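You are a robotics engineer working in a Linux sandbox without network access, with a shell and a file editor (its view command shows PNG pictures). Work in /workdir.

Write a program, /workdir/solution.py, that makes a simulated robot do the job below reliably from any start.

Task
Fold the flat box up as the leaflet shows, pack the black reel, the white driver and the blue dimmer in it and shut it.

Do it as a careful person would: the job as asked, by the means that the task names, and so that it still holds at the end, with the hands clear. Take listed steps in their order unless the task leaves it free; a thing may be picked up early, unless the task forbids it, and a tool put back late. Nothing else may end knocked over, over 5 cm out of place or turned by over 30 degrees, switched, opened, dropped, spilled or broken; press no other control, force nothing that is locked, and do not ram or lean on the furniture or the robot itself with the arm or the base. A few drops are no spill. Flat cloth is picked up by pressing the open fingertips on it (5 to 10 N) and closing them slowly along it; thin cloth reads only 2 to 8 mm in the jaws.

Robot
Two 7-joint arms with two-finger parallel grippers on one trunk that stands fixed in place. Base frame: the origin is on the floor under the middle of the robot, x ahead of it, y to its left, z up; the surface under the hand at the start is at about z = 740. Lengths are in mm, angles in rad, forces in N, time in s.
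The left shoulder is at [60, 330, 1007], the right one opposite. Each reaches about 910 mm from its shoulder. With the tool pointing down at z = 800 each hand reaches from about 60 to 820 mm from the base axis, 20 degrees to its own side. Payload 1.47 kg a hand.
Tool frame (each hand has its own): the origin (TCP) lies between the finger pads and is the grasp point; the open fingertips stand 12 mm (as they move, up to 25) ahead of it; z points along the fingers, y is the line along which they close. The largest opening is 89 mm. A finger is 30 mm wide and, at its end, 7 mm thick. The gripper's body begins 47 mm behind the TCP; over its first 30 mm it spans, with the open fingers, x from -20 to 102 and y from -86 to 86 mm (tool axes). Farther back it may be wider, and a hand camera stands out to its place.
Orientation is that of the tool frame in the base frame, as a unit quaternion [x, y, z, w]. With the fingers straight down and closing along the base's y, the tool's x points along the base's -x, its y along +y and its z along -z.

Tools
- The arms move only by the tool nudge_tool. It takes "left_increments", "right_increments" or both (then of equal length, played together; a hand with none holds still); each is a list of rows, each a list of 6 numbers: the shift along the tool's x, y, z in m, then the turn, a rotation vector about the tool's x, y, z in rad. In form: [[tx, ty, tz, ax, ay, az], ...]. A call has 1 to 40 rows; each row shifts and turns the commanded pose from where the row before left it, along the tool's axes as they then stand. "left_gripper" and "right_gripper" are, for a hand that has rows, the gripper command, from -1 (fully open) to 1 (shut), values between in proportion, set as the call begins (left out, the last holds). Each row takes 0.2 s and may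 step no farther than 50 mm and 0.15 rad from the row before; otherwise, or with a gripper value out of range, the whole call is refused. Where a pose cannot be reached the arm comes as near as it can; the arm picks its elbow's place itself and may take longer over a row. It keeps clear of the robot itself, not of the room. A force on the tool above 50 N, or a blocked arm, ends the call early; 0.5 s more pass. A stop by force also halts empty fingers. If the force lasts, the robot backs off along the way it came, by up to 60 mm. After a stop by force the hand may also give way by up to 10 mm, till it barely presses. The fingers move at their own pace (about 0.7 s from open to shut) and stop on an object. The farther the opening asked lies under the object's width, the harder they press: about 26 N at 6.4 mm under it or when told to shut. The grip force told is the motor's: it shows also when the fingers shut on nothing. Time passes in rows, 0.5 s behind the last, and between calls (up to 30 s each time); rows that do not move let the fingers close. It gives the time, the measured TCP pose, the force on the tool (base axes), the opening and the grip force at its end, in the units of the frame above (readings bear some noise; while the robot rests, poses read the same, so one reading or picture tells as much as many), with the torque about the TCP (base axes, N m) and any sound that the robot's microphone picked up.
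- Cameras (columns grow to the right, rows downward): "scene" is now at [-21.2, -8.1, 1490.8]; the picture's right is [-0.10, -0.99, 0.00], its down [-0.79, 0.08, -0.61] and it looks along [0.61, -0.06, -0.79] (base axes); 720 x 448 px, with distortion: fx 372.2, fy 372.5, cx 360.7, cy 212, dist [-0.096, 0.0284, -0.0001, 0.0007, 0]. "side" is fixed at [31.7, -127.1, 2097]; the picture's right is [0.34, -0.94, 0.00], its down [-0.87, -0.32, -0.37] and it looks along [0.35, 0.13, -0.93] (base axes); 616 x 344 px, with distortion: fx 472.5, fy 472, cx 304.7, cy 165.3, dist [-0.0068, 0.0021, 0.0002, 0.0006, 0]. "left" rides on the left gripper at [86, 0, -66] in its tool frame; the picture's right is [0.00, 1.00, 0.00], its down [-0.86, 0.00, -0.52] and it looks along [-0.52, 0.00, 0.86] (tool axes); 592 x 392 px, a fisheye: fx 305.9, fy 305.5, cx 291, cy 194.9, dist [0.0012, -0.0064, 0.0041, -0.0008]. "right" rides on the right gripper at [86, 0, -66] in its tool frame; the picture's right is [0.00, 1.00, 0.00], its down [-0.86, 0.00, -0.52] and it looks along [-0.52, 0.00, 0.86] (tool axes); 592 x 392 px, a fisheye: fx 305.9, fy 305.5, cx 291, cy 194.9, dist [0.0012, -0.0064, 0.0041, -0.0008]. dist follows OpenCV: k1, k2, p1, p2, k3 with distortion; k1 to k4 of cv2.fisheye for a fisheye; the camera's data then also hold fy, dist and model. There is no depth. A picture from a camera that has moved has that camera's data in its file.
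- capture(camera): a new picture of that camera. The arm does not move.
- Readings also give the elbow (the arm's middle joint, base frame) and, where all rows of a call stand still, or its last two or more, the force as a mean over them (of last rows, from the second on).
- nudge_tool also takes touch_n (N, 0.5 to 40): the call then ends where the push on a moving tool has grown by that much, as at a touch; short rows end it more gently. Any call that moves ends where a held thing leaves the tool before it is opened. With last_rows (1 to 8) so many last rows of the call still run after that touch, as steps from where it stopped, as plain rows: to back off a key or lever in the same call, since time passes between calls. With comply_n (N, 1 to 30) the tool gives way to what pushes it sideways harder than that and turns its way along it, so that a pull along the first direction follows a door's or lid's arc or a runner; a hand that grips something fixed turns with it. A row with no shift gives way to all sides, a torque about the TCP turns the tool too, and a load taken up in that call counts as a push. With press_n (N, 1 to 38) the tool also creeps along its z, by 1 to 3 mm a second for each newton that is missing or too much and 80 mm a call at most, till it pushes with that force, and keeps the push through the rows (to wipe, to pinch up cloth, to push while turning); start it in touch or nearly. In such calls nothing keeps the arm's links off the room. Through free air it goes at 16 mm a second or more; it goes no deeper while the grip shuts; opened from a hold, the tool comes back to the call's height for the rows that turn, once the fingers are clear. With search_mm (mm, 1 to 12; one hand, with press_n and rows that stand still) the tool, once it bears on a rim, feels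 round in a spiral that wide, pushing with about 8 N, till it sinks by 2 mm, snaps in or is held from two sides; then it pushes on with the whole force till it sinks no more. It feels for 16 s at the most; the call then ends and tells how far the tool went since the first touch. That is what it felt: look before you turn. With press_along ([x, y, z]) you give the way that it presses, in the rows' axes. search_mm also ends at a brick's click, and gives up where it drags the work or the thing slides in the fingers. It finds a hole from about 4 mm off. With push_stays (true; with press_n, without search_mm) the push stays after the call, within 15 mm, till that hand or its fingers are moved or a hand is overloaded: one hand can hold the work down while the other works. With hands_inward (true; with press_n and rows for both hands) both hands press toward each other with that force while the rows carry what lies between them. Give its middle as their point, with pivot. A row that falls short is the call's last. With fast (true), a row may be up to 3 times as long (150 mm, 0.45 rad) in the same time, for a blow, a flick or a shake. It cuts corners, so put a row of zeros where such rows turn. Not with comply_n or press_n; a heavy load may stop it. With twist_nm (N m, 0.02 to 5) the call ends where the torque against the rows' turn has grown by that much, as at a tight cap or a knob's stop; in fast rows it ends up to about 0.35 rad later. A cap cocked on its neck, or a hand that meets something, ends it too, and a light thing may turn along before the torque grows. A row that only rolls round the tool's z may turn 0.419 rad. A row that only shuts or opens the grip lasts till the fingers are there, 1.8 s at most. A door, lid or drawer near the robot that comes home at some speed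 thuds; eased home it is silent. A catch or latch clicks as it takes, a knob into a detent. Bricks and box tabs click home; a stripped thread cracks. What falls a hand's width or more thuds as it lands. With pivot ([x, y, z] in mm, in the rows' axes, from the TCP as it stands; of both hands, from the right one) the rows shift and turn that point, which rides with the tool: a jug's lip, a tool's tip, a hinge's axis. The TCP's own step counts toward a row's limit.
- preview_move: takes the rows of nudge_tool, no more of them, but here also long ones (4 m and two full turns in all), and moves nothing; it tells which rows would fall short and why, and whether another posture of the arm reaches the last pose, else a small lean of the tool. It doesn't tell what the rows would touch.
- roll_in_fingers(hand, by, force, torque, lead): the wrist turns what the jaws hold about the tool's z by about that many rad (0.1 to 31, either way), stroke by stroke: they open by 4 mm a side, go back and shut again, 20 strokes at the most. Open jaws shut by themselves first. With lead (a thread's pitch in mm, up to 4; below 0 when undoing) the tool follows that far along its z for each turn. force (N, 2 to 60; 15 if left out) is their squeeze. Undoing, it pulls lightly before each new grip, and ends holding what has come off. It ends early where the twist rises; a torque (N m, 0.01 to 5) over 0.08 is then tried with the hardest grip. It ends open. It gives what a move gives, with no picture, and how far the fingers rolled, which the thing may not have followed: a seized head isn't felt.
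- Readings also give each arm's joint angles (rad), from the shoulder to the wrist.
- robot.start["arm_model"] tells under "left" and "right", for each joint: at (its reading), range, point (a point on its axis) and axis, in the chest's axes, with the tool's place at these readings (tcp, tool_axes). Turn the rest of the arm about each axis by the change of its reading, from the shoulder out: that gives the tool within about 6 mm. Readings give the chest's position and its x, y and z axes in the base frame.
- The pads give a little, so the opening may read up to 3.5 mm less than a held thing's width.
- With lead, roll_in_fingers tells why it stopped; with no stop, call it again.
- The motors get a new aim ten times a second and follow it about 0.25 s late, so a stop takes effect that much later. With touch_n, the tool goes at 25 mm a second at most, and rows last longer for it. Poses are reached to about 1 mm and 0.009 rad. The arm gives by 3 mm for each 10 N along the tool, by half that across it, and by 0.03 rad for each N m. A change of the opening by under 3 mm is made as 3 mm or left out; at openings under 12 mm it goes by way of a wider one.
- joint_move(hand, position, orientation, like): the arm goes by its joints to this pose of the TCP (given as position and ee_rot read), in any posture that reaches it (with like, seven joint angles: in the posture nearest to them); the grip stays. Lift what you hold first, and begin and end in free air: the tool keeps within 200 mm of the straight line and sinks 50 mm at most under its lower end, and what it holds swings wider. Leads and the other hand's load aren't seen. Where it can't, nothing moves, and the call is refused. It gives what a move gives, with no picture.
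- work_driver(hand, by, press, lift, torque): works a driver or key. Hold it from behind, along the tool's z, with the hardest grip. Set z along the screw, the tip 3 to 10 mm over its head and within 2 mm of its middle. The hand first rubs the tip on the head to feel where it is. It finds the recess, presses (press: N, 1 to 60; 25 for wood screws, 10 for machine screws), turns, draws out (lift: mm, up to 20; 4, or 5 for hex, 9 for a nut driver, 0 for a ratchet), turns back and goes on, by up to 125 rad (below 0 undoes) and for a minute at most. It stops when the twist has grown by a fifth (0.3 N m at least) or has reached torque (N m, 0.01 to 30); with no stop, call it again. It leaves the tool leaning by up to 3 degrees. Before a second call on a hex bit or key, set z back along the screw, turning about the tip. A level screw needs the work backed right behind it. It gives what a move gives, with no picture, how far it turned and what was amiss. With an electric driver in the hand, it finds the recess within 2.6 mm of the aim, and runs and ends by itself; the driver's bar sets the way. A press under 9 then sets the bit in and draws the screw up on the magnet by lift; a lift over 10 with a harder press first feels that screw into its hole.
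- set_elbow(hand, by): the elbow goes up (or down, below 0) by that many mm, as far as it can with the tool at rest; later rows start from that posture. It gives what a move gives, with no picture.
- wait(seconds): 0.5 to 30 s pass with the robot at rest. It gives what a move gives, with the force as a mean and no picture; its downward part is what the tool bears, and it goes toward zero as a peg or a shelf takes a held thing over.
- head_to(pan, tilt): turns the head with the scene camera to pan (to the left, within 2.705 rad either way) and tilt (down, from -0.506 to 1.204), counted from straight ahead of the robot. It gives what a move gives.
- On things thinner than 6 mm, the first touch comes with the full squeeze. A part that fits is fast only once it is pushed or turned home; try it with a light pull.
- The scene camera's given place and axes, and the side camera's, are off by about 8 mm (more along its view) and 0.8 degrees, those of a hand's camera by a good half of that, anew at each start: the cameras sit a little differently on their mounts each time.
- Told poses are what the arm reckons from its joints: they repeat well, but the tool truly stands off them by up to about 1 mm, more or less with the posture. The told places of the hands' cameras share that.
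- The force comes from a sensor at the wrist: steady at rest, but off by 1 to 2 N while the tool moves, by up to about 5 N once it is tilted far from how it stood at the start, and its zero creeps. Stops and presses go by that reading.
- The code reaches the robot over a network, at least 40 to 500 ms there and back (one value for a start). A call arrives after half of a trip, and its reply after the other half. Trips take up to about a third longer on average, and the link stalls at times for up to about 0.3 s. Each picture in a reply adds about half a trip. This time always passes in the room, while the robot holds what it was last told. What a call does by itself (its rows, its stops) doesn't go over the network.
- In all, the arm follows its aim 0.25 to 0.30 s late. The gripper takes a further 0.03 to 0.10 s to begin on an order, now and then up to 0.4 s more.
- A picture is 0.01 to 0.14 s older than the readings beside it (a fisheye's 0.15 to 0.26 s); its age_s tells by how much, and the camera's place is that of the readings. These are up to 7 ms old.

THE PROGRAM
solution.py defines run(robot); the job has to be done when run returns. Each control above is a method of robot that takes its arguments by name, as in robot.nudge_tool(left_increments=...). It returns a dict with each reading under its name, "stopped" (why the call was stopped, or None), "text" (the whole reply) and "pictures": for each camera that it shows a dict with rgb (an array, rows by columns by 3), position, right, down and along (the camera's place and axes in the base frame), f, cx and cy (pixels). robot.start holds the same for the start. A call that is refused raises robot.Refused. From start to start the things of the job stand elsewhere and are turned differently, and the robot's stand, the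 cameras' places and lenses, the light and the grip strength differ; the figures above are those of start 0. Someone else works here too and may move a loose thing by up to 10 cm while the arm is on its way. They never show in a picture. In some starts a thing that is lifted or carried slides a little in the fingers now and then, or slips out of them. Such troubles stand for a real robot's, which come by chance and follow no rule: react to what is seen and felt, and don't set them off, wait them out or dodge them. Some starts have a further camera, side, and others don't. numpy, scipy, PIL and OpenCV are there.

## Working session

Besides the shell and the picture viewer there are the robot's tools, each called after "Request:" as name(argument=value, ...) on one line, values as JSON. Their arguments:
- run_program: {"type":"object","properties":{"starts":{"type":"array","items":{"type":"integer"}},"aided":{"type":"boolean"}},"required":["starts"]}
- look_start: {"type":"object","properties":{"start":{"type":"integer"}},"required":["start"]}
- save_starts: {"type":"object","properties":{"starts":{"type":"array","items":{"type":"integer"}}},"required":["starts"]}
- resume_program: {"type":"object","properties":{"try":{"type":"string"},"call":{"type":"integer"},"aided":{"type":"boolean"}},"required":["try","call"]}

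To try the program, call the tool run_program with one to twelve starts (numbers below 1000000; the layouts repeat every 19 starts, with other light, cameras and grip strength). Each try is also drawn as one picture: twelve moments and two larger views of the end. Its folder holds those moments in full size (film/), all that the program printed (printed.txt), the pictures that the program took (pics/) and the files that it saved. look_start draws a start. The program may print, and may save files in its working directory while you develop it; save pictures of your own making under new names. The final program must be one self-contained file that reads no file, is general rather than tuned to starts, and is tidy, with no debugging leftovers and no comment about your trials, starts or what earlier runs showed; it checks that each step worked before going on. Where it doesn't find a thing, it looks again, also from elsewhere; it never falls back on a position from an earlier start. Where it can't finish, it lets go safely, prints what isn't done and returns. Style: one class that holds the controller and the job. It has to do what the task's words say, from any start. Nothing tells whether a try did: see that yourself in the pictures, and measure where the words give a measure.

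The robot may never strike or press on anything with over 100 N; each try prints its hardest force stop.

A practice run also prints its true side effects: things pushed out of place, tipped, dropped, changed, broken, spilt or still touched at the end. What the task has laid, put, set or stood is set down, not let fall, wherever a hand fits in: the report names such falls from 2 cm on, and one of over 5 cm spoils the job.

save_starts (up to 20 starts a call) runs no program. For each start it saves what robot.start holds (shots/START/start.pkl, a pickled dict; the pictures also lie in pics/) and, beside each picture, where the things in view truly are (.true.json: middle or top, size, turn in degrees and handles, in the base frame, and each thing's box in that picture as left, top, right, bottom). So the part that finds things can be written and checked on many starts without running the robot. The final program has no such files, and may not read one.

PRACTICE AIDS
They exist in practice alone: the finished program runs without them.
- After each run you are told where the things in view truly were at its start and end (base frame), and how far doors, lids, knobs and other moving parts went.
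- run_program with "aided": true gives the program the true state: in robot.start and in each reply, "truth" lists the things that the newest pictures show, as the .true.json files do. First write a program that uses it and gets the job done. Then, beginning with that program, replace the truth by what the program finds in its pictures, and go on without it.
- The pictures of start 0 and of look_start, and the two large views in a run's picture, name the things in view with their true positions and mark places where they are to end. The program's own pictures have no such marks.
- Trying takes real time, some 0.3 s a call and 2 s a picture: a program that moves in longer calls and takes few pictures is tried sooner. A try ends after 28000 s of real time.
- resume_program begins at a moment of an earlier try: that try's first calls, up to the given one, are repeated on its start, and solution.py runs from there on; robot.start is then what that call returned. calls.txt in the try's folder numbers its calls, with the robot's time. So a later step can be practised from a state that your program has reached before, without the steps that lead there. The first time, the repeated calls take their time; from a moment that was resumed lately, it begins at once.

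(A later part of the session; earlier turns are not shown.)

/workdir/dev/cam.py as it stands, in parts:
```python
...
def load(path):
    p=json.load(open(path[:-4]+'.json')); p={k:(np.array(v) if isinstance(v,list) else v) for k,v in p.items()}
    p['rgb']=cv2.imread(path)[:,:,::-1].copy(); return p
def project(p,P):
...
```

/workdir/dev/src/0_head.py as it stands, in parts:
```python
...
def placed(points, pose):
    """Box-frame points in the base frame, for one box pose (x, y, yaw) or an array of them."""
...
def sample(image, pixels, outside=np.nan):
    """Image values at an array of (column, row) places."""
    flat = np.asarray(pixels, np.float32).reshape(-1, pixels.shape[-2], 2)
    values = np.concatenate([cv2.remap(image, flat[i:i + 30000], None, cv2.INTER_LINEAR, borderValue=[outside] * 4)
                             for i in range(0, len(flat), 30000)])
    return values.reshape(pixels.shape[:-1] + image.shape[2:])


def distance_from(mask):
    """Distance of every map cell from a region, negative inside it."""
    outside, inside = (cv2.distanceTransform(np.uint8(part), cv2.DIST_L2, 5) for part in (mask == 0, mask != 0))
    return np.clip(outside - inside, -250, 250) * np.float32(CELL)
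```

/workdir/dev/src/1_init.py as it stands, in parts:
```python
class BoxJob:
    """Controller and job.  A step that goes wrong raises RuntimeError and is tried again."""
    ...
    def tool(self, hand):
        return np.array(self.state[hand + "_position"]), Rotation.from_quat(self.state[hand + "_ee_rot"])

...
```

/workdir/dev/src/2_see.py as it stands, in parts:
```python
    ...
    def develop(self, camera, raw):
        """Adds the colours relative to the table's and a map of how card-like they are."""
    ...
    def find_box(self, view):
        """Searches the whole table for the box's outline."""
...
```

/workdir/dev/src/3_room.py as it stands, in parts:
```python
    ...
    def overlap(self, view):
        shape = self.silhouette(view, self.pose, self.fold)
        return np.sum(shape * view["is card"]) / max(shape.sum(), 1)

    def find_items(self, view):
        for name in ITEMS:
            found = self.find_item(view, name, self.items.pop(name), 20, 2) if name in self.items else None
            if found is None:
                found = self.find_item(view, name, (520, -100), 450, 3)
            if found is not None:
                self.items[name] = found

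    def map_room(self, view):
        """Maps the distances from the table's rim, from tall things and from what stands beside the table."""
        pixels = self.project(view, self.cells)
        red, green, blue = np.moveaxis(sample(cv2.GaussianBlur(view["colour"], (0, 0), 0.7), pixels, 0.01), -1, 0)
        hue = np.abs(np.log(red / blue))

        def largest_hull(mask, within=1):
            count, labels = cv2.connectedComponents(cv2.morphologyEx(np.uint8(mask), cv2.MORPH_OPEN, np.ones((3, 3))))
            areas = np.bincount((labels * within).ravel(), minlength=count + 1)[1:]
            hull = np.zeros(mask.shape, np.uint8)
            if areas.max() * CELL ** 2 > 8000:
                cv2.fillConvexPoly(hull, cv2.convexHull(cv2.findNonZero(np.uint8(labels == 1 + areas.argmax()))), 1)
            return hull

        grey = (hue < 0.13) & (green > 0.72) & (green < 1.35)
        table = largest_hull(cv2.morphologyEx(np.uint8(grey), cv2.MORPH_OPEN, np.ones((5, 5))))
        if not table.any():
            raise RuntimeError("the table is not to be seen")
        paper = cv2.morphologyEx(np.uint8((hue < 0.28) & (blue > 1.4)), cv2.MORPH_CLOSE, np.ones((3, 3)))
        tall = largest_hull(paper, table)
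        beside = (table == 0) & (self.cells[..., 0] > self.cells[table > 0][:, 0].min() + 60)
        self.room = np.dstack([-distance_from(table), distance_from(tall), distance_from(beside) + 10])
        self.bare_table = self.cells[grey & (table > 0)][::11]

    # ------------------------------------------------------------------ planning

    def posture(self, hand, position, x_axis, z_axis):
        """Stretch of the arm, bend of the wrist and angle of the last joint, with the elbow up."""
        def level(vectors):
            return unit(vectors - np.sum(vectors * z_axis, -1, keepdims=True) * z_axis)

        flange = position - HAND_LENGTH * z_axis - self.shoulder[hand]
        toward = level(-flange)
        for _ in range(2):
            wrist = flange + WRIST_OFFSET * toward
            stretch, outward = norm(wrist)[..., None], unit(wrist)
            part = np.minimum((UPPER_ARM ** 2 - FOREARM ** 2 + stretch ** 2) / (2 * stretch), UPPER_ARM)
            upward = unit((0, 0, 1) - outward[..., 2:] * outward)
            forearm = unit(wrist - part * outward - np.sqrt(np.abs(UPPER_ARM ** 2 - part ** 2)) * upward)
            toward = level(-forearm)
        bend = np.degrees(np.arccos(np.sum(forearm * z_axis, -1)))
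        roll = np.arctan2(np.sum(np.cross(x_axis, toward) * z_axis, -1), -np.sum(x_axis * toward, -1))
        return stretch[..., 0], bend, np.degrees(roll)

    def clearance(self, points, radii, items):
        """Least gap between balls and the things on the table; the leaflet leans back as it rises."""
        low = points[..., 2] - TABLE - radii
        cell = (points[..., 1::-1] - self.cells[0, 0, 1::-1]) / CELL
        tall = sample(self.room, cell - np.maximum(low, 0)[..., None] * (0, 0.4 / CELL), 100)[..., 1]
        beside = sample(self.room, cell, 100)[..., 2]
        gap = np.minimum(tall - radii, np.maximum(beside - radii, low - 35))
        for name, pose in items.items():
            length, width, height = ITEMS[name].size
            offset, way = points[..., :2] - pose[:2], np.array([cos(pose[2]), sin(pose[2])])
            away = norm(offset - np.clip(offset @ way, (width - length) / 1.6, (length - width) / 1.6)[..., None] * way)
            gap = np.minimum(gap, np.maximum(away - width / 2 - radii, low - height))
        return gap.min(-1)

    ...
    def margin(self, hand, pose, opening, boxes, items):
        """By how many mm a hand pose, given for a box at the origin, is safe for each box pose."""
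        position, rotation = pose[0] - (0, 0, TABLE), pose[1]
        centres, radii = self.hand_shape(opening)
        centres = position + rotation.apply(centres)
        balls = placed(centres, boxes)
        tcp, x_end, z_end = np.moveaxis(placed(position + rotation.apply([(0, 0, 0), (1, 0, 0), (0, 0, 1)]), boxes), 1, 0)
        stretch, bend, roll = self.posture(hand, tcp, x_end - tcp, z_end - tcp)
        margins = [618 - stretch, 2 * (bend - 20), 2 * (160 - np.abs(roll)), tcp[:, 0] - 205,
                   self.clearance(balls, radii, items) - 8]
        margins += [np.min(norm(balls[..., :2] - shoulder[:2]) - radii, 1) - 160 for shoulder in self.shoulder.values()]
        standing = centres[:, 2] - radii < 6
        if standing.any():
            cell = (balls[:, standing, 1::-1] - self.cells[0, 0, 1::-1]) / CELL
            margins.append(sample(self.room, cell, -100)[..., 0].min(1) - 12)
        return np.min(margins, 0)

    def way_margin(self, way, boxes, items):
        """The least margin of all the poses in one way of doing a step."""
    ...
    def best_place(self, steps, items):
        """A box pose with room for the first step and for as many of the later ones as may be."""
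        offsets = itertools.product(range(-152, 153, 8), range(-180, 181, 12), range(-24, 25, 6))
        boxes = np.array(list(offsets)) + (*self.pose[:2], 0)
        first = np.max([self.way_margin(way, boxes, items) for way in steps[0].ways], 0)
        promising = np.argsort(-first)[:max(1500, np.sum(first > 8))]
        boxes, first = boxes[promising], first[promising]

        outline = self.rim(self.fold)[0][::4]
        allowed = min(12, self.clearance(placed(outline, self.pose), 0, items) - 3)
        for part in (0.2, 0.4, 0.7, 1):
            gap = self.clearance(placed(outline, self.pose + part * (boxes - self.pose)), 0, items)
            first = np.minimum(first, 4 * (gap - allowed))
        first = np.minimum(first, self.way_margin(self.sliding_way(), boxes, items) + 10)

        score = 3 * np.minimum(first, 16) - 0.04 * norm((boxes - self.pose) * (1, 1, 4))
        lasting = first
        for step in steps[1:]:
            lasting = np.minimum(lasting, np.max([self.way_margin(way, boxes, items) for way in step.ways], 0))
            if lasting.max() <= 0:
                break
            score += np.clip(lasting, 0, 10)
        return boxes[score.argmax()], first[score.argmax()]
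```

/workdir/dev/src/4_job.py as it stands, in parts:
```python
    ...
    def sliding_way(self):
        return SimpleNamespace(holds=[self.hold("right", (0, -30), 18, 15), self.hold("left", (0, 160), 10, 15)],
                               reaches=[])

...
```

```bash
                                ((0, -78, 58), rx(55)), ((0, -68, 20), UPRIGHT))]
        return way

    def roll_front(self, way):
        """Raises the front wall, rolls the inner wall over between the jaws and pinches its tabs home."""
        if self.fold["front wall"] < 30:
            self.swing_up(way)
            self.shift("right", rz(self.pose[2]).apply((0, -70, 15)), rest=0)
            self.shift("right", (0, 0, 55), rest=0)
            self.fold["front wall"] = 45.0
        axes = self.frame(180)

        def jaws(y, z, tilt, opening=40):
            return axes.at((0, y, z), tip(opening, y=-opening / 2), rx(tilt))

        self.travel({"right": jaws(-215, 130, 35)}, 40)
        self.move({"right": [jaws(-215, 25, 35)]}, rest=0)
        self.move({"right": [jaws(-175, 35, 40), jaws(-115, 48, 55)]}, step=10)
        self.move({"right": [jaws(-100, 46, 55), jaws(-89, 42, 55)]}, step=5)
        self.move({"right": [jaws(-88, 40, 25), jaws(-88, 36, 0)]}, step=5, turn=4.5)
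        clicks = 0
        for opening, z in ((40, 26), (32, 20), (24, 16), (24, 4.5), (18, 4.5), (14, 4.5), (10, 4.5)):
            self.move({"right": [jaws(-88, z, 0, opening)]}, opening, step=3, rest=3)
            clicks += self.state["text"].count("click")
        pinched = self.grip("right", 0)
        if clicks or "click" in self.state["text"] or 7 < pinched < 11:
            self.fold.update({"front wall": 90.0, "wall top": 82.0, "inner wall": 98.0})
        self.grip("right", 30)

    def is_front_locked(self):
        views = [self.survey(), self.look_down("right", (0, -20))]
        self.read_hinges(views, {"front wall": range(0, 95, 5), "inner wall": range(0, 99, 14)})
        self.fit(views, ["front wall", "near side", "far side"])
        return self.fold["front wall"] > 84 and self.fold["wall top"] + self.fold["inner wall"] > 160

    def crease_flap(self, way):
        """Creases the flap only to upright: its spring against the inner wall will keep the lid shut."""
        self.swing_up(way)
        self.shift(way.hand, rz(self.pose[2]).apply((0, 40, 10)), rest=0)
        self.fold["flap"] = 45.0

    def is_flap_creased(self):
        views = [self.survey(), self.look_down("left", (0, 270))]
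        self.read_hinges(views[1:], {"flap": range(0, 90, 3)})
        self.fit(views, ["flap"])
        return self.fold["flap"] > 30

    def lid_way(self):
        way = self.lifting_way("back wall", 214, 0, "left", 270, 70, None, gap=42)
        way.reaches[0].stops = (*way.reaches[0].stops[:2], ((0, 100, 190), rx(-15)), ((0, 45, 170), rx(-15)))
        way.reaches.append(self.reach("right", 180, 30, ((0, -83, HOVER), UPRIGHT), ((0, -83, 12), UPRIGHT)))
        return way

    @staticmethod
    def on_lid(wall, lid, distance):
        """The point on the lid's outer face at a distance from its crease."""
        return np.array([0, 86.5 + 49.3 * cos(wall) + distance * cos(wall + lid) + 1.5 * sin(wall + lid),
                         1.5 + 49.3 * sin(wall) + distance * sin(wall + lid) - 1.5 * cos(wall + lid)])

    def raise_back(self, way):
        """Holds the box by its front wall and swings the back wall up with the lid."""
        box = self.frame(180)
        if self.move({"right": [box.at((0, -83, 60)), box.at((0, -83, 12))]}, touch_n=8):
            raise RuntimeError("the fingers met the front wall's top")
        if not 5 < self.grip("right", 0) < 14:
            raise RuntimeError("the front wall is not in the jaws")
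        self.track(HANDS)
        self.swing_up(way)
        axes, edge = self.frame(*way.axes), tip(way.opening, 15)
        upright, (_, y, z) = self.aim["left"], self.on_lid(90, 25, 135)
        self.move({"left": [axes.at((86.5 - y, 0, z), edge, ry(-15))]}, step=8)
        self.call("wait", seconds=15)
        self.move({"left": [upright, axes.at((-160, 0, 200), edge), axes.at((-170, 0, 250), edge)]}, step=15)
        self.fold.update({"back wall": 35.0, "lid": 22.0})

    def measure_lid(self):
        self.park()
        views = [self.picture("scene"), self.look_down("right", (0, -40), 330)]
        self.read_hinges(views, {"back wall": range(0, 91, 6), "lid": range(0, 97, 6)})
        self.fit(views, ["back wall", "lid"])
        return views

    def is_back_up(self):
        self.measure_lid()
        return self.fold["back wall"] + self.fold["lid"] > 38

    # ------------------------------------------------------------------ packing

    def in_box(self, pose):
        return rz(-self.pose[2]).apply((*pose[:2] - self.pose[:2], 0))[:2]

    def loose_items(self):
        return {name: pose for name, pose in self.items.items() if np.abs(self.in_box(pose)).max() > 80}

    def look_for(self, name):
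        """Finds a thing with the head camera or, failing that, with the right hand's."""
        self.survey()
        for point in ((0, -20), (0, -260), (130, -260), (-60, -420), (120, -420)):
            if name in self.items:
                break
            found = self.find_item(self.look_down("right", point, 330), name, placed((*point, 0), self.pose), 250, 2)
            if found is not None:
                self.items[name] = found
        if name not in self.items:
            raise RuntimeError(f"the {name} is not to be seen")
        return self.items[name]

    def choose_grasp(self, name):
        """The spin on the thing and the tilt with which the right hand has the most room."""
        pose, opening = self.items[name], ITEMS[name].size[1] + 18
        others = {other: place for other, place in self.items.items() if other != name}
        centres, radii = self.hand_shape(opening)
        walls = placed(self.rim(self.fold)[0], self.pose)

        def merit(grasp):
            spin, tilt = grasp
            position, rotation = self.grasp_pose(name, pose, spin, tilt)
            gap = np.min(norm((position + rotation.apply(centres))[:, None] - walls).min(1) - radii)
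            margin = min(self.margin("right", self.grasp_pose(name, (0, 0, 0), spin, tilt, height), opening,
                                     pose[None], others)[0] for height in (5, 80))
            return min(margin, gap, 25) - tilt / 2 - abs(wrap(pose[2] + spin - 180)) / 100

        grasp = max(itertools.product(range(0, 360, 20 if name == "black reel" else 180), (0, 20)), key=merit)
        if merit(grasp) + grasp[1] / 2 < -10:
            raise RuntimeError(f"the hand cannot get at the {name}")
        return grasp

    def grasp_pose(self, name, pose, spin, tilt, height=0):
        return self.frame(180, turn=spin - 180, box=pose).at((0, 0, 2.5 + 15 * sin(tilt) + height),
                                                             tip(ITEMS[name].size[1]), ry(-tilt))

    def pick(self, name):
        """Takes a thing in the right hand after a close look; tells the hand's tilt."""
        seen, width = self.look_for(name), ITEMS[name].size[1]
        floor = 0 if name in self.loose_items() else CARD
        spin, tilt = self.choose_grasp(name)
        self.travel({"right": self.grasp_pose(name, seen, spin, tilt, 80)}, WIDEST)
        pose = self.find_item(self.picture("right"), name, seen, 30, 0.8, floor)
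        if pose is None or norm(pose[:2] - seen[:2]) > 15 or abs(wrap(2 * (pose[2] - seen[2]))) > 50:
            raise RuntimeError(f"the {name} is no longer where it was")
        pose[2] = seen[2] + wrap(2 * (pose[2] - seen[2])) / 2
        self.move({"right": [self.grasp_pose(name, pose, spin, tilt, 60)]}, width + 18)
        if self.move({"right": [self.grasp_pose(name, pose, spin, tilt, floor)]}, touch_n=7):
            raise RuntimeError(f"the fingers met something on their way down to the {name}")
        if abs(self.grip("right", width - 7) - width + 1) > 3.5:
            self.grip("right", width + 18)
            raise RuntimeError(f"the {name} is not in the jaws")
        self.carrying = True
        return tilt

    def set_down(self, floor):
        """Lowers what the right hand holds until it rests, and opens the jaws."""
        drop = self.tool("right")[0][2] - TABLE - floor - 18
        touched = self.shift("right", (0, 0, -drop), step=3, touch_n=4)
        self.carrying = False
        self.grip("right", self.state["right_grip_width"] + 13)
        self.rise("right")
        if not touched:
            raise RuntimeError("no floor was felt under the hand")

    def carry(self, name, goal, tilt, height):
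        """Carries a thing to above a pose, first drawing back from the leaflet."""
        target = self.grasp_pose(name, goal, 180, tilt, height)
        position, rotation = self.aim["right"]
        self.move({"right": [(np.r_[position[:2], target[0][2]], rotation)]}, step=12)
        corner = np.r_[min(position[0], target[0][0] + 40), min(position[1], target[0][1]), target[0][2]]
        self.travel({"right": (corner, target[1])}, step=25)
        self.travel({"right": target}, step=25)
        if abs(self.state["right_grip_width"] - ITEMS[name].size[1] + 1) > 3.5:
            raise RuntimeError(f"the {name} slipped out of the jaws")

    def move_aside(self, box):
        """Moves the thing that is nearest to a box pose to a free spot farther off."""
        loose = self.loose_items()
        front = placed((0, -140, 0), box)[:2]
        name = min(loose, key=lambda item: norm(loose[item][:2] - front))
        start = np.r_[loose.pop(name)[:2], TABLE]
        spots = self.cells[self.room[..., 0] > 60][::7]
        reach = norm(spots[:, :2] - self.shoulder["right"][:2])
        spots = spots[(reach > 300) & (reach < 620) & (spots[:, 1] < min(front[1], self.pose[1] - 140) - 260)
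                      & (self.clearance(spots[:, None], 0, loose) > 100)]
        if not len(spots):
            raise RuntimeError(f"there is no free spot for the {name}")
        self.carry(name, (*spots[norm(spots - start).argmin(), :2], 0), self.pick(name), 30)
        self.set_down(0)

    def pack(self, name, _way):
        tilt = self.pick(name)

        def slot():
            return (*placed((*ITEMS[name].place, 0), self.pose)[:2], self.pose[2])

        self.carry(name, slot(), tilt, WALL_HEIGHT + 16)
        self.track(("scene", "right"))
        self.move({"right": [self.grasp_pose(name, slot(), 180, tilt, WALL_HEIGHT)]}, step=12)
        self.set_down(CARD)

    def is_packed(self, name):
        self.survey()
        found = self.find_item(self.look_down("right", (0, -10)), name, self.pose, 70, 1, CARD)
        if found is None:
            return False
        self.items[name] = found
        length, width, _ = ITEMS[name].size
        axes = np.abs(rz(0 if name == "black reel" else found[2] - self.pose[2]).as_matrix()[:2, :2])
        return np.max(np.abs(self.in_box(found) - (0, 2)) + axes @ (length / 2, width / 2)) < 69

    # ------------------------------------------------------------------ shutting

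    def shutting_way(self):
        stops = ((0, 300, 230), rx(-25)), ((0, 250, 90), rx(-25)), ((0, -20, 125), rx(-25)), ((0, 50, 45), rx(-10))
        return SimpleNamespace(holds=[self.hold("right", (0, -81, WALL_HEIGHT), 60, 15)],
                               reaches=[self.reach("left", 180, 0, *stops)],
                               later=[self.reach("right", 180, 0, ((0, -125, 62), rx(60)))])

    def shut(self, _way):
        """The left hand swings the lid over and presses it home while the right tucks the flap in."""
        box = self.frame(180)

        def pushing(wall, lid):
            return box.at(self.on_lid(wall, lid, 135), tip(y=-4), rx(-25))

        def astride(lid, back=0):
            """One finger of the open hand backs the back wall, the other bears on the lid."""
            spans = np.array([self.on_lid(90, lid, distance) for distance in np.arange(20, 100, 0.5)]) - (0, 88, 38)
            _, y, z = spans[np.abs(norm(spans) - 81).argmin()]
            return box.at((0, 88 + back, 38), tip(80, y=40), rx(-np.degrees(np.arctan2(z, -y))))

        def tucking(y, z):
            return box.at((0, y, z), tip(y=4.5), rx(50))

        self.move({"left": [pushing(30, 0)]}, rest=0)
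        self.move({"left": [pushing(*angles) for angles in
                            ((40, 10), (60, 15), (75, 20), (90, 25), (90, 35), (90, 45), (90, 55))]}, step=10)
        self.move({"left": [box.at(self.on_lid(90, 55, 100), tip(80, y=-41), rx(-25))]}, 80, step=5)
        self.move({"left": [astride(58, 10), astride(64)]}, step=6)
        self.move({"right": [box.at((0, y, 62), tilt=rx(60)) for y in (-86, -125)] + [tucking(-120, 92)]}, step=10)
        self.move({"left": [astride(71)]}, step=4)
        self.move({"right": [tucking(-88, 83)]}, step=5)
        self.insist({"left": astride(71), "right": tucking(-73, 77)})
        for lid, z in ((76, 67), (81, 63)):
            self.move({hand: [(position + self.aim[hand][0] - self.tool(hand)[0], rotation)]
                       for hand, (position, rotation) in zip(HANDS, (astride(lid), tucking(-73.5, z)))}, step=3)
        self.move({"left": [astride(82)], "right": [tucking(-100, 66)]}, step=4)
        self.move({"left": [astride(91)]}, step=3, turn=1.7)
        self.fold.update({"back wall": 88.0, "lid": 92.0, "flap": 88.0})
        self.shift("left", rz(self.pose[2]).apply((0, 15, 15)), step=4)

    def is_shut(self):
        self.call("wait", seconds=5)
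        views = self.measure_lid()
        self.read_hinges(views, {"flap": range(16, 89, 8)})
        return self.fold["back wall"] > 82 and self.fold["back wall"] + self.fold["lid"] > 177 and self.fold["flap"] > 70

    # ------------------------------------------------------------------ the job

    def steps(self):
        """The job in the leaflet's order: what is done, in which ways it can be, how, and how it is checked."""
        def step(name, ways, act, check):
            return SimpleNamespace(name=name, ways=ways, act=act, check=check)

        spins = {"near": (180, 0), "far": (0, 180)}
        for end, sign in ENDS.items():
            panel = end + " side"
            ways = [self.lifting_way(panel, 48.5, 35 * SIDE[hand], hand, spin, 50,
                                     self.hold(OTHER[hand], (-30 * sign, -20 * SIDE[hand]), 30))
                    for spin in spins[end] for hand in HANDS[::-1]]
            yield step("fold up the " + panel, ways, partial(self.crease_upright, radius=35, wait=20),
                       partial(self.is_upright, panel))
        for which, end in itertools.product(("back", "front"), ("far", "near")):
            ear = f"{end} {which} ear"
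            yield step("fold in the " + ear, [self.ear_way(ear, spin) for spin in spins[end]], self.fold_ear,
                       partial(self.is_ear_in, ear))
        yield step("roll the front wall over", [self.front_way()], self.roll_front, self.is_front_locked)
        for end, sign in ENDS.items():
            panel = end + " wing"
            ways = [self.lifting_way(panel, 40.4, 243, "left", spin, 46, self.hold("right", (-30 * sign, 192), 28))
                    for spin in spins[end]]
            yield step("fold up the " + panel, ways, partial(self.crease_upright, radius=29, wait=3),
                       partial(self.is_upright, panel))
        yield step("crease the flap", [self.lifting_way("flap", 40, 0, "left", 270, 50, self.hold("right", (0, 190), 33))],
                   self.crease_flap, self.is_flap_creased)

        # With the lid up the box cannot be slid, so it needs room for all that follows by then.
        last, raising = self.shutting_way(), self.lid_way()
        raising.later = last.reaches + last.later + [
            self.reach("right", 180, 50, *(((*item.place, z), UPRIGHT) for item in ITEMS.values() for z in (8, 80)))]
        yield step("raise the back wall", [raising], self.raise_back, self.is_back_up)
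        for name in ITEMS:
            yield step("pack the " + name, [], partial(self.pack, name), partial(self.is_packed, name))
        yield step("shut the lid", [last], self.shut, self.is_shut)

    def attempt(self, steps):
        """Tries the first of the steps once and tells whether it worked."""
        step, way = steps[0], None
        try:
            if step.ways:
                self.survey()
                way = self.make_room(steps) if self.fold["back wall"] < 10 else step.ways[0]
                self.take_stand(way)
            step.act(way)
        except RuntimeError as trouble:
            print(f"While trying to {step.name}: {trouble}")
            self.let_go()
        self.park(sorted(HANDS, key=lambda hand: way is not None and hand in [hold.hand for hold in way.holds]))
        return step.check()

    def let_go(self):
        if self.carrying and self.state["right_grip_force"] > 5:
            self.set_down(0)
        self.carrying = False

    def run(self):
        todo = list(self.steps())
        try:
            self.call("head_to", pan=0.1, tilt=0.98)
            self.calibrate()
            while todo:
                if not any(self.attempt([step for step in todo if step.ways or step is todo[0]]) for _ in range(4)):
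                    raise RuntimeError("it did not work in four tries")
                todo.pop(0)
            print("The box is folded, packed and shut.")
        except (RuntimeError, self.robot.Refused) as trouble:
            print(f"Stopped: {trouble}. Not done: {', '.join(step.name for step in todo)}.")
            self.let_go()
            self.park()


def run(robot):
    BoxJob(robot).run()
E
python3 - <<'E'
p='1_init.py'; s=open(p).read()
s=s.replace('''        self.edges = {name''','''        self.overfold = {f"{end} {kind}": angle for end in ENDS for kind, angle in (("side", 156), ("wing", 163))}
        self.edges = {name''')
open(p,'w').write(s)
p='3_room.py'; s=open(p).read()
s=s.replace("for reach in way.reaches for stop in reach.stops]","\n                    for reach in way.reaches + getattr(way, \"later\", []) for stop in reach.stops]").replace("*stop) \n","*stop)\n")
open(p,'w').write(s)
p='2_see.py'; s=open(p).read()
a=s.index("        index = np.concatenate([match[0]"); b=s.index("    def find_box")
s=s[:a]+"        return int(np.sum(np.abs(misses(values)[:-len(values)]) < 1.0))\n\n"+s[b:]
s=s.replace("how many edge points of each panel agree","how many edge points agree")
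open(p,'w').write(s)
E
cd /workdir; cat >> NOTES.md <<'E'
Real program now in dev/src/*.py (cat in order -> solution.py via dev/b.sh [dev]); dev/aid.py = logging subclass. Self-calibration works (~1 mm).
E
cat > dev/t3.py <<'E'
import pickle,time,sys,glob
sys.path.insert(0,'/workdir/dev')
from tr import truth
exec(''.join(open(f).read() for f in sorted(glob.glob('/workdir/dev/src/*.py'))))
np.set_printoptions(precision=0,suppress=True,linewidth=200)
L=[(355,490,688,248,812,-148),(245,540,580,408,648,-8),(190,508,584,416,528,-8),(345,448,722,320,745,-112),(240,552,584,448,648,32),(200,512,580,292,660,-116),(245,560,740,340,640,-64),(250,428,708,292,660,-128),(340,644,628,500,728,100),(290,608,780,420,768,-92),(255,568,708,428,704,0),(185,480,628,340,664,-80),(295,440,628,336,668,-80),(185,520,580,192,672,-212),(310,652,728,548,760,132),(190,492,660,236,608,-180),(345,572,840,400,800,-12),(315,580,768,420,736,4),(295,572,688,388,768,-24)]
for i in map(int,sys.argv[1:]):
    j=BoxJob(SimpleNamespace(start=pickle.load(open(f'shots/{i}/start.pkl','rb')))); T=truth(i)
    e,l,x0,y0,x1,y1=L[i]; X,Y=j.cells[...,0],j.cells[...,1]
    table=(X>e)&(Y<l)&(X<e+700); tall=(Y<y0)&(Y>y1)&(X>x0+(x1-x0)*(Y-y0)/(y1-y0))
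    j.room=np.dstack([-distance_from(table),distance_from(tall),distance_from(~table&(X>e+60))+10])
    j.pose=np.r_[T['flat box']['centre'][:2],T['flat box']['yaw']]
    j.items={n:np.r_[T[n]['centre'][:2],T[n]['yaw']] for n in ITEMS}
    todo=[s for s in j.steps() if s.ways][:-1]; o=[]; t=time.time()
    while todo:
        s=todo[0]; M=lambda:[min(20,j.way_margin(w,j.pose[None],j.items)[0]) for w in s.ways]
        w=s.ways[0]; tag=''.join(a[0] for a in w.panel.split())
        if max(M())<0:
            g,m=j.best_place(todo,j.items)
            if m<4: o.append('[free %d]'%j.best_place(todo,{})[1])
            j.pose=g; o.append('->%s'%g.round())
        o.append('%s%d:%d'%(tag,np.argmax(M()),max(M())))
        j.fold[w.panel]=90
        if w.panel=='front wall': j.fold.update({'wall top':90,'inner wall':90})
        todo.pop(0)
    print(i,' '.join(o),'%.0fs'%(time.time()-t))
E
python3 dev/t3.py $(seq 0 18)
```

```text
0 ns0:0 fs1:20 fbe0:20 nbe0:10 ->[479.  91. -12.] ffe0:20 nfe0:20 fw0:15 nw0:15 fw1:9 f0:20 bw0:20 3s
1 ns1:20 fs1:20 fbe0:12 nbe0:3 ->[393. 186.  -6.] ffe0:20 nfe0:20 ->[417. 186.   0.] fw0:16 ->[521.  42.  24.] nw0:20 fw0:10 f0:20 bw0:12 7s
2 ns1:0 ->[353.  66.  18.] fs1:20 fbe0:9 ->[377.  66.   0.] nbe0:8 ffe0:7 nfe0:18 fw0:13 ->[401. -78.   6.] nw0:20 fw0:8 f0:17 bw0:7 7s
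3 ns0:20 ->[489. -15.  -6.] fs0:20 fbe1:12 nbe0:8 ffe1:20 nfe0:12 fw0:20 nw0:8 ->[481. -15.   0.] fw1:20 f0:20 bw0:20 7s
4 ns0:5 fs1:20 fbe1:15 nbe0:9 ->[441.  42.   6.] ffe1:20 nfe0:10 fw0:20 nw0:13 ->[417.  42.  12.] fw1:16 f0:20 bw0:20 5s
5 ns1:6 fs1:20 fbe0:13 nbe0:7 ffe1:2 nfe0:3 ->[447.  88.   6.] fw0:20 nw0:13 fw1:18 f0:20 bw0:20 2s
6 ns0:20 ->[448. 180. -24.] fs0:20 fbe1:9 nbe0:3 ffe0:20 nfe0:20 ->[456. 192.  -6.] fw0:16 ->[424. 144.  -6.] nw0:15 fw1:20 f0:20 bw0:20 8s
7 ns0:20 fs1:19 fbe1:20 nbe0:10 ->[425.  28.   0.] ffe1:20 nfe0:12 fw0:20 nw0:16 fw1:15 f0:15 bw0:20 3s
8 ->[517. 197.  24.] ns0:20 fs1:10 ->[477. 221.  24.] fbe1:9 nbe0:5 ->[373. 209.  -6.] ffe0:17 nfe0:17 ->[405. 269.   0.] fw0:16 ->[421. 137. -24.] nw0:20 ->[397. 137.  -6.] fw1:17 f0:14 bw0:20 9s
9 ns0:10 fs0:3 fbe1:13 nbe0:1 ffe0:14 nfe0:20 ->[464. 250.  -6.] fw0:16 ->[424. 142. -12.] nw0:16 fw1:20 f0:18 bw0:20 3s
10 ns1:20 fs1:20 fbe1:18 nbe0:13 ->[429. 130.   0.] ffe0:13 nfe0:20 fw0:11 nw0:16 fw1:20 f0:20 bw0:20 2s
11 ->[405.  81.  12.] ns1:20 fs1:20 fbe1:10 nbe0:14 ffe1:17 nfe0:10 fw0:20 ->[477.  45.  18.] nw0:16 fw1:17 f0:20 bw0:20 8s
12 ->[478.  59.  18.] ns0:15 fs1:8 fbe0:7 nbe0:17 ->[462.  83.  -6.] ffe0:17 nfe0:20 fw0:10 nw0:20 ->[414.  47.   6.] fw1:18 f0:10 bw0:12 6s
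13 ns0:20 fs0:1 ->[418.  42.  18.] fbe0:16 nbe0:9 ->[434.  78.  -6.] ffe0:19 nfe0:20 fw0:13 nw0:20 fw1:19 f0:14 bw0:20 4s
14 ->[497. 261. -12.] ns1:20 fs3:12 fbe1:18 nbe0:4 ->[425. 225. -24.] ffe0:20 nfe0:14 ->[401. 261.   0.] fw0:16 ->[393. 165. -24.] nw0:16 fw1:20 f0:11 bw0:18 9s
15 ns0:0 fs1:16 fbe1:15 nbe0:11 ffe1:11 nfe0:8 fw0:12 ->[416.  -9.   0.] nw0:20 fw1:11 f0:12 bw0:20 3s
16 ->[550. 208. -18.] ns0:20 fs3:10 fbe1:13 nbe0:10 ->[470. 112. -18.] ffe0:20 nfe0:20 fw0:8 nw0:9 fw1:20 f0:19 bw0:20 6s
17 ns0:20 fs3:11 fbe1:17 ->[470. 134.  24.] nbe0:14 ->[374. 206.  -6.] ffe0:20 nfe0:20 ->[382. 206.   0.] fw0:20 ->[414. 146. -18.] nw0:16 fw1:20 f0:13 bw0:20 6s
18 ns0:20 ->[418. 112.  12.] fs3:20 fbe1:8 nbe0:10 ffe1:7 nfe0:14 ->[418. 148. -12.] fw0:9 nw0:14 fw1:8 f0:17 bw0:20 8s
```

```bash
cd /workdir; python3 - <<'E'
p='dev/src/3_room.py'; s=open(p).read()
s=s.replace('''        first = np.minimum(first, self.way_margin(self.sliding_way(), boxes, items) + 10)
''','''        first = np.min([first, self.way_margin(self.sliding_way(), boxes, items) + 10,
                        self.room_at(placed([(0, -80, 0), (0, 200, 0)], boxes))[..., 0].min(1) - 50], 0)
''')
s=s.replace('''    def clearance(self''','''    def room_at(self, points):
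        return sample(self.room, (points[..., 1::-1] - self.cells[0, 0, 1::-1]) / CELL, 0)

    def clearance(self''')
s=s.replace('''        cell = (points[..., 1::-1] - self.cells[0, 0, 1::-1]) / CELL
        tall = sample(self.room, cell - np.maximum(low, 0)[..., None] * (0, 0.4 / CELL), 100)[..., 1]
        beside = sample(self.room, cell, 100)[..., 2]
        gap = np.minimum(tall - radii, np.maximum(beside - radii, low - 35))
''','''        tall = self.room_at(points - np.clip(low, 0, 150)[..., None] * (0.4, 0, 0))[..., 1]
        gap = np.minimum(tall - radii, np.maximum(self.room_at(points)[..., 2] - radii, low - 35))
''')
s=s.replace('''            cell = (balls[:, standing, 1::-1] - self.cells[0, 0, 1::-1]) / CELL
            margins.append(sample(self.room, cell, -100)[..., 0].min(1) - 12)
''','''            margins.append(self.room_at(balls[:, standing])[..., 0].min(1) - 12)
''')
s=s.replace('''        return sample(self.room, (points[..., 1::-1] - self.cells[0, 0, 1::-1]) / CELL, 0)''','''        cell = (np.clip(points, self.cells[0, 0], self.cells[-2, -2]) - self.cells[0, 0]) / CELL
        return sample(self.room, cell[..., 1::-1])''')
open(p,'w').write(s)
E
python3 dev/t3.py 0 3 8 14 16 17
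cat > dev/t4.py <<'E'
import pickle,time,sys,glob
sys.path.insert(0,'/workdir/dev')
from tr import truth
from cam import load
exec(''.join(open(f).read() for f in sorted(glob.glob('/workdir/dev/src/*.py'))))
np.set_printoptions(precision=0,suppress=True,linewidth=200)
def new(i=0): return BoxJob(SimpleNamespace(start=pickle.load(open(f'/workdir/shots/{i}/start.pkl','rb'))))
if __name__=='__main__':
    ims=[]
    for f in sys.argv[1:]:
        j=new(); v=j.develop('scene',load(f)); t=time.time()
        j.find_box(v); j.fit([v],reaches=(20,10,5,3,2)); j.find_items(v); j.map_room(v)
        print(f,j.pose,round(j.overlap(v),2),list(j.items.values()),round(time.time()-t,1))
        im=np.clip(sample(v['colour'],j.project(v,j.cells),0)*110,0,255).astype('u1')[:,:,::-1].copy()
        for k,c in enumerate(((0,255,0),(0,0,255),(255,0,0))): im[abs(j.room[...,k]-4)<3]=c
        for p in j.items.values(): cv2.circle(im,(int((p[1]+700)/4),int((p[0]-100)/4)),12,(0,255,255),1)
        ims.append(im[::-1,::-1])
    while len(ims)%4: ims.append(ims[0]*0)
    cv2.imwrite('dev/a.png',np.vstack([np.hstack(ims[i:i+4]) for i in range(0,len(ims),4)]))
E
python3 - <<'E'
import sys; sys.path.insert(0,'/workdir/dev')
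from t4 import *
for i in (0,2,7):
    j=new(i)
    for h in HANDS:
        p,R=j.tool(h); print(np.array(j.posture(h,p,*R.as_matrix().T[::2])),np.degrees(j.state[h+'_joint angles']))
E
python3 dev/t4.py runs/029*/pics/0{05,46}_scene.png
```

```text
0 ns0:0 fs1:20 fbe0:20 nbe0:10 ->[479.  91. -12.] ffe0:20 nfe0:20 fw0:15 nw0:15 fw1:9 f0:20 bw0:20 3s
3 ns0:20 ->[489. -15.  -6.] fs0:20 fbe1:12 nbe0:8 ffe1:20 nfe0:12 fw0:20 nw0:8 ->[481. -15.   0.] fw1:20 f0:20 bw0:20 8s
8 ->[517. 197.  24.] ns0:20 fs1:10 ->[421. 293. -12.] fbe1:12 nbe0:1 ->[413. 209. -12.] ffe0:6 nfe0:20 ->[413. 269.   0.] fw0:16 ->[445. 125. -18.] nw0:16 ->[413. 125.   0.] fw1:20 f0:20 bw0:11 13s
14 ->[497. 261. -12.] ns1:20 fs3:12 fbe1:18 nbe0:4 ->[425. 225. -24.] ffe0:20 nfe0:14 ->[401. 261.   0.] fw0:16 ->[417. 141. -18.] nw0:20 fw1:20 f0:12 bw0:20 10s
16 ->[550. 208. -18.] ns0:20 fs3:10 fbe1:13 nbe0:10 ->[470. 112. -18.] ffe0:20 nfe0:20 fw0:8 nw0:9 fw1:20 f0:19 bw0:20 8s
17 ns0:20 fs3:11 fbe1:17 ->[470. 134.  24.] nbe0:14 ->[398. 206. -12.] ffe0:19 nfe0:20 ->[422. 194.  -6.] fw0:16 ->[414. 146. -18.] nw0:16 fw1:20 f0:13 bw0:20 9s
[429.  81. 153.] [  40.  -10.  -13.  121.   -2.   69. -151.]
[ 397.   90. -164.] [  76.  -39.  -45.  126.  -26.   84. -138.]
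[461.  81. 147.] [  29.   -1.    4.  113.    0.   68. -147.]
[ 491.   84. -176.] [ -70.   27.   89.  104.  -28.   77. -155.]
[483.  89. 148.] [  29.   -3.    3.  107.    0.   76. -148.]
[ 406.   97. -169.] [  74.  -45.  -40.  124.  -27.   93. -139.]
runs/029_start22/pics/005_scene.png [601. -13.   1.] 0.98 [array([ 522., -368.,    0.]), array([ 648., -287.,  106.]), array([ 735., -260.,    7.])] 3.1
runs/029_start29/pics/005_scene.png [496. 115.  24.] 0.97 [array([ 624., -140.,    0.]), array([ 414., -197.,  118.]), array([ 330., -110.,  238.])] 2.5
runs/029_start22/pics/046_scene.png [606.  -9.   1.] 0.98 [array([ 522., -368.,    0.]), array([ 648., -287.,  106.]), array([ 735., -260.,    7.])] 3.0
runs/029_start29/pics/046_scene.png [501. 118.  24.] 0.97 [array([ 624., -140.,    0.]), array([ 414., -197.,  118.]), array([ 330., -110.,  238.])] 3.1
```

View /workdir/dev/a.png

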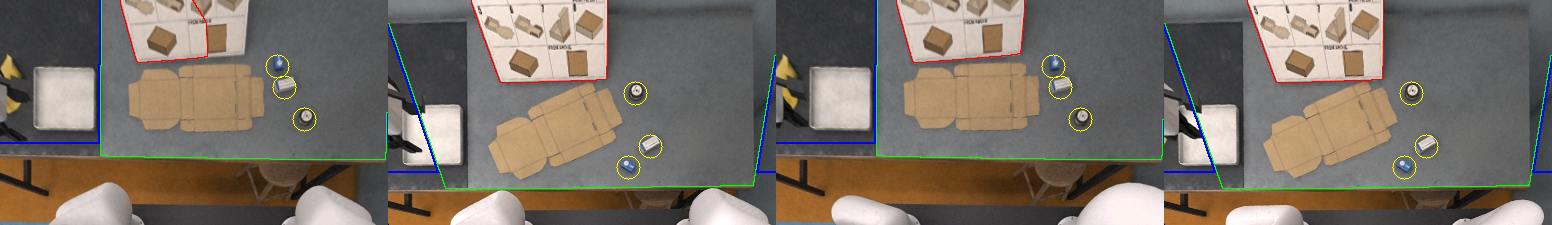

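```bash
cd /workdir; python3 - <<'E'
p='dev/src/3_room.py'; s=open(p).read()
s=s.replace("np.cross(x_axis, toward)","np.cross(toward, x_axis)")
a=s.index("        def largest_hull"); b=s.index("    # ------------------------------------------------------------------ planning")
s=s[:a]+'''        def largest(mask, within=1):
            count, labels = cv2.connectedComponents(cv2.morphologyEx(np.uint8(mask), cv2.MORPH_OPEN, np.ones((4, 4)),
                                                                     anchor=(-1, -1)))
            areas = np.bincount((labels * within).ravel(), minlength=count + 1)[1:]
            return (labels == 1 + areas.argmax()) & (areas.max() * CELL ** 2 > 8000)

        grey = largest((hue < 0.13) & (green > 0.72) & (green < 1.35))
        if not grey.any():
            raise RuntimeError("the table is not to be seen")
        front = int(np.percentile(grey.argmax(0)[grey.any(0)], 25))
        strip = grey[front + 5:front + 115]
        table = np.zeros(grey.shape, bool)
        table[front:, int(np.median(strip.argmax(1))):grey.shape[1] - int(np.median(strip[:, ::-1].argmax(1)))] = True

        paper = cv2.morphologyEx(np.uint8((hue < 0.25) & (red > 1.3)), cv2.MORPH_CLOSE, np.ones((3, 3)))
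        tall = np.uint8(largest(paper, table))
        if tall.any():
            cv2.fillConvexPoly(tall, cv2.convexHull(cv2.findNonZero(tall)), 1)
        beside = ~table & (self.cells[..., 0] > self.cells[front, 0, 0] + 60)
        self.room = np.dstack([-distance_from(table), distance_from(tall), distance_from(beside) + 10])
        self.bare_table = self.cells[grey & table][::11]

'''.replace('''np.ones((4, 4)),
                                                                     anchor=(-1, -1)))''','np.ones((5, 5))))')+s[b:]
open(p,'w').write(s)
E
python3 dev/t4.py runs/029*/pics/0{05,46}_scene.png $(for i in 0 1 2 4 5 6 7 8 9 11 12 13 14 15 17 18; do echo shots/$i/pics/000_scene.png; done) | sed 's/array//g'
```

```text
runs/029_start22/pics/005_scene.png [601. -13.   1.] 0.98 [([ 522., -368.,    0.]), ([ 648., -287.,  106.]), ([ 735., -260.,    7.])] 3.1
runs/029_start29/pics/005_scene.png [496. 115.  24.] 0.97 [([ 624., -140.,    0.]), ([ 414., -197.,  118.]), ([ 330., -110.,  238.])] 3.1
runs/029_start22/pics/046_scene.png [606.  -9.   1.] 0.98 [([ 522., -368.,    0.]), ([ 648., -287.,  106.]), ([ 735., -260.,    7.])] 3.2
runs/029_start29/pics/046_scene.png [501. 118.  24.] 0.97 [([ 624., -140.,    0.]), ([ 414., -197.,  118.]), ([ 330., -110.,  238.])] 3.3
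shots/0/pics/000_scene.png [519.  90.  34.] 0.99 [([ 540., -176.,    0.]), ([ 747., -293.,  160.]), ([ 645., -197.,  274.])] 3.0
shots/1/pics/000_scene.png [440. 156.  38.] 0.97 [([ 594., -182.,    0.]), ([ 438., -173.,  160.]), ([324., -41., 298.])] 3.0
shots/2/pics/000_scene.png [365.  76.  -9.] 0.99 [([ 273., -176.,    0.]), ([ 384., -242.,  106.]), ([534., -80., 184.])] 3.1
shots/4/pics/000_scene.png [425.  65.  21.] 0.99 [([ 372., -233.,    0.]), ([693., -86., 136.]), ([ 579., -164.,  124.])] 3.1
shots/5/pics/000_scene.png [409.  68.  18.] 0.98 [([ 411., -185.,    0.]), ([ 300., -197.,   82.]), ([ 534., -188.,  334.])] 3.0
shots/6/pics/000_scene.png [476. 174.  -2.] 0.98 [([336., -29.,   0.]), ([ 588., -170.,  100.]), ([ 477., -110.,  184.])] 3.1
shots/7/pics/000_scene.png [454.  18.   5.] 0.96 [([ 360., -296.,    0.]), ([ 459., -353.,  154.]), ([ 627., -248.,  253.])] 3.0
shots/8/pics/000_scene.png [477. 228.  22.] 0.96 [([ 459., -173.,    0.]), ([444., -14.,  16.]), ([693., -50., 292.])] 3.3
shots/9/pics/000_scene.png [476. 211. -30.] 0.97 [([ 705., -104.,    0.]), ([ 474., -158.,   40.]), ([471., -38., 109.])] 2.9
shots/11/pics/000_scene.png [345.  61. -27.] 0.97 [([ 237., -263.,    0.]), ([ 366., -209.,  100.]), ([ 459., -275.,   73.])] 3.0
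shots/12/pics/000_scene.png [422.  80.  14.] 0.96 [([ 513., -170.,    0.]), ([ 462., -374.,  142.]), ([ 606., -236.,   58.])] 3.0
shots/13/pics/000_scene.png [419. 111.   5.] 0.98 [([ 366., -284.,    0.]), ([ 348., -173.,  142.]), ([ 459., -212.,  304.])] 3.1
shots/14/pics/000_scene.png [482. 216.  -6.] 0.98 [([708.,  52.,   0.]), ([ 576., -134.,  160.]), ([468., -32.,  64.])] 3.1
shots/15/pics/000_scene.png [368. -12.   6.] 0.99 [([ 546., -317.,    0.]), ([ 432., -317.,  124.]), ([ 273., -239.,  109.])] 3.1
shots/17/pics/000_scene.png [544. 208.  14.] 0.97 [([ 459., -104.,    0.]), ([ 636., -251.,   58.]), ([618., -74., 214.])] 3.2
shots/18/pics/000_scene.png [501. 163. -11.] 0.94 [([ 654., -146.,    0.]), ([ 381., -152.,   46.]), ([ 552., -110.,  322.])] 3.1
```

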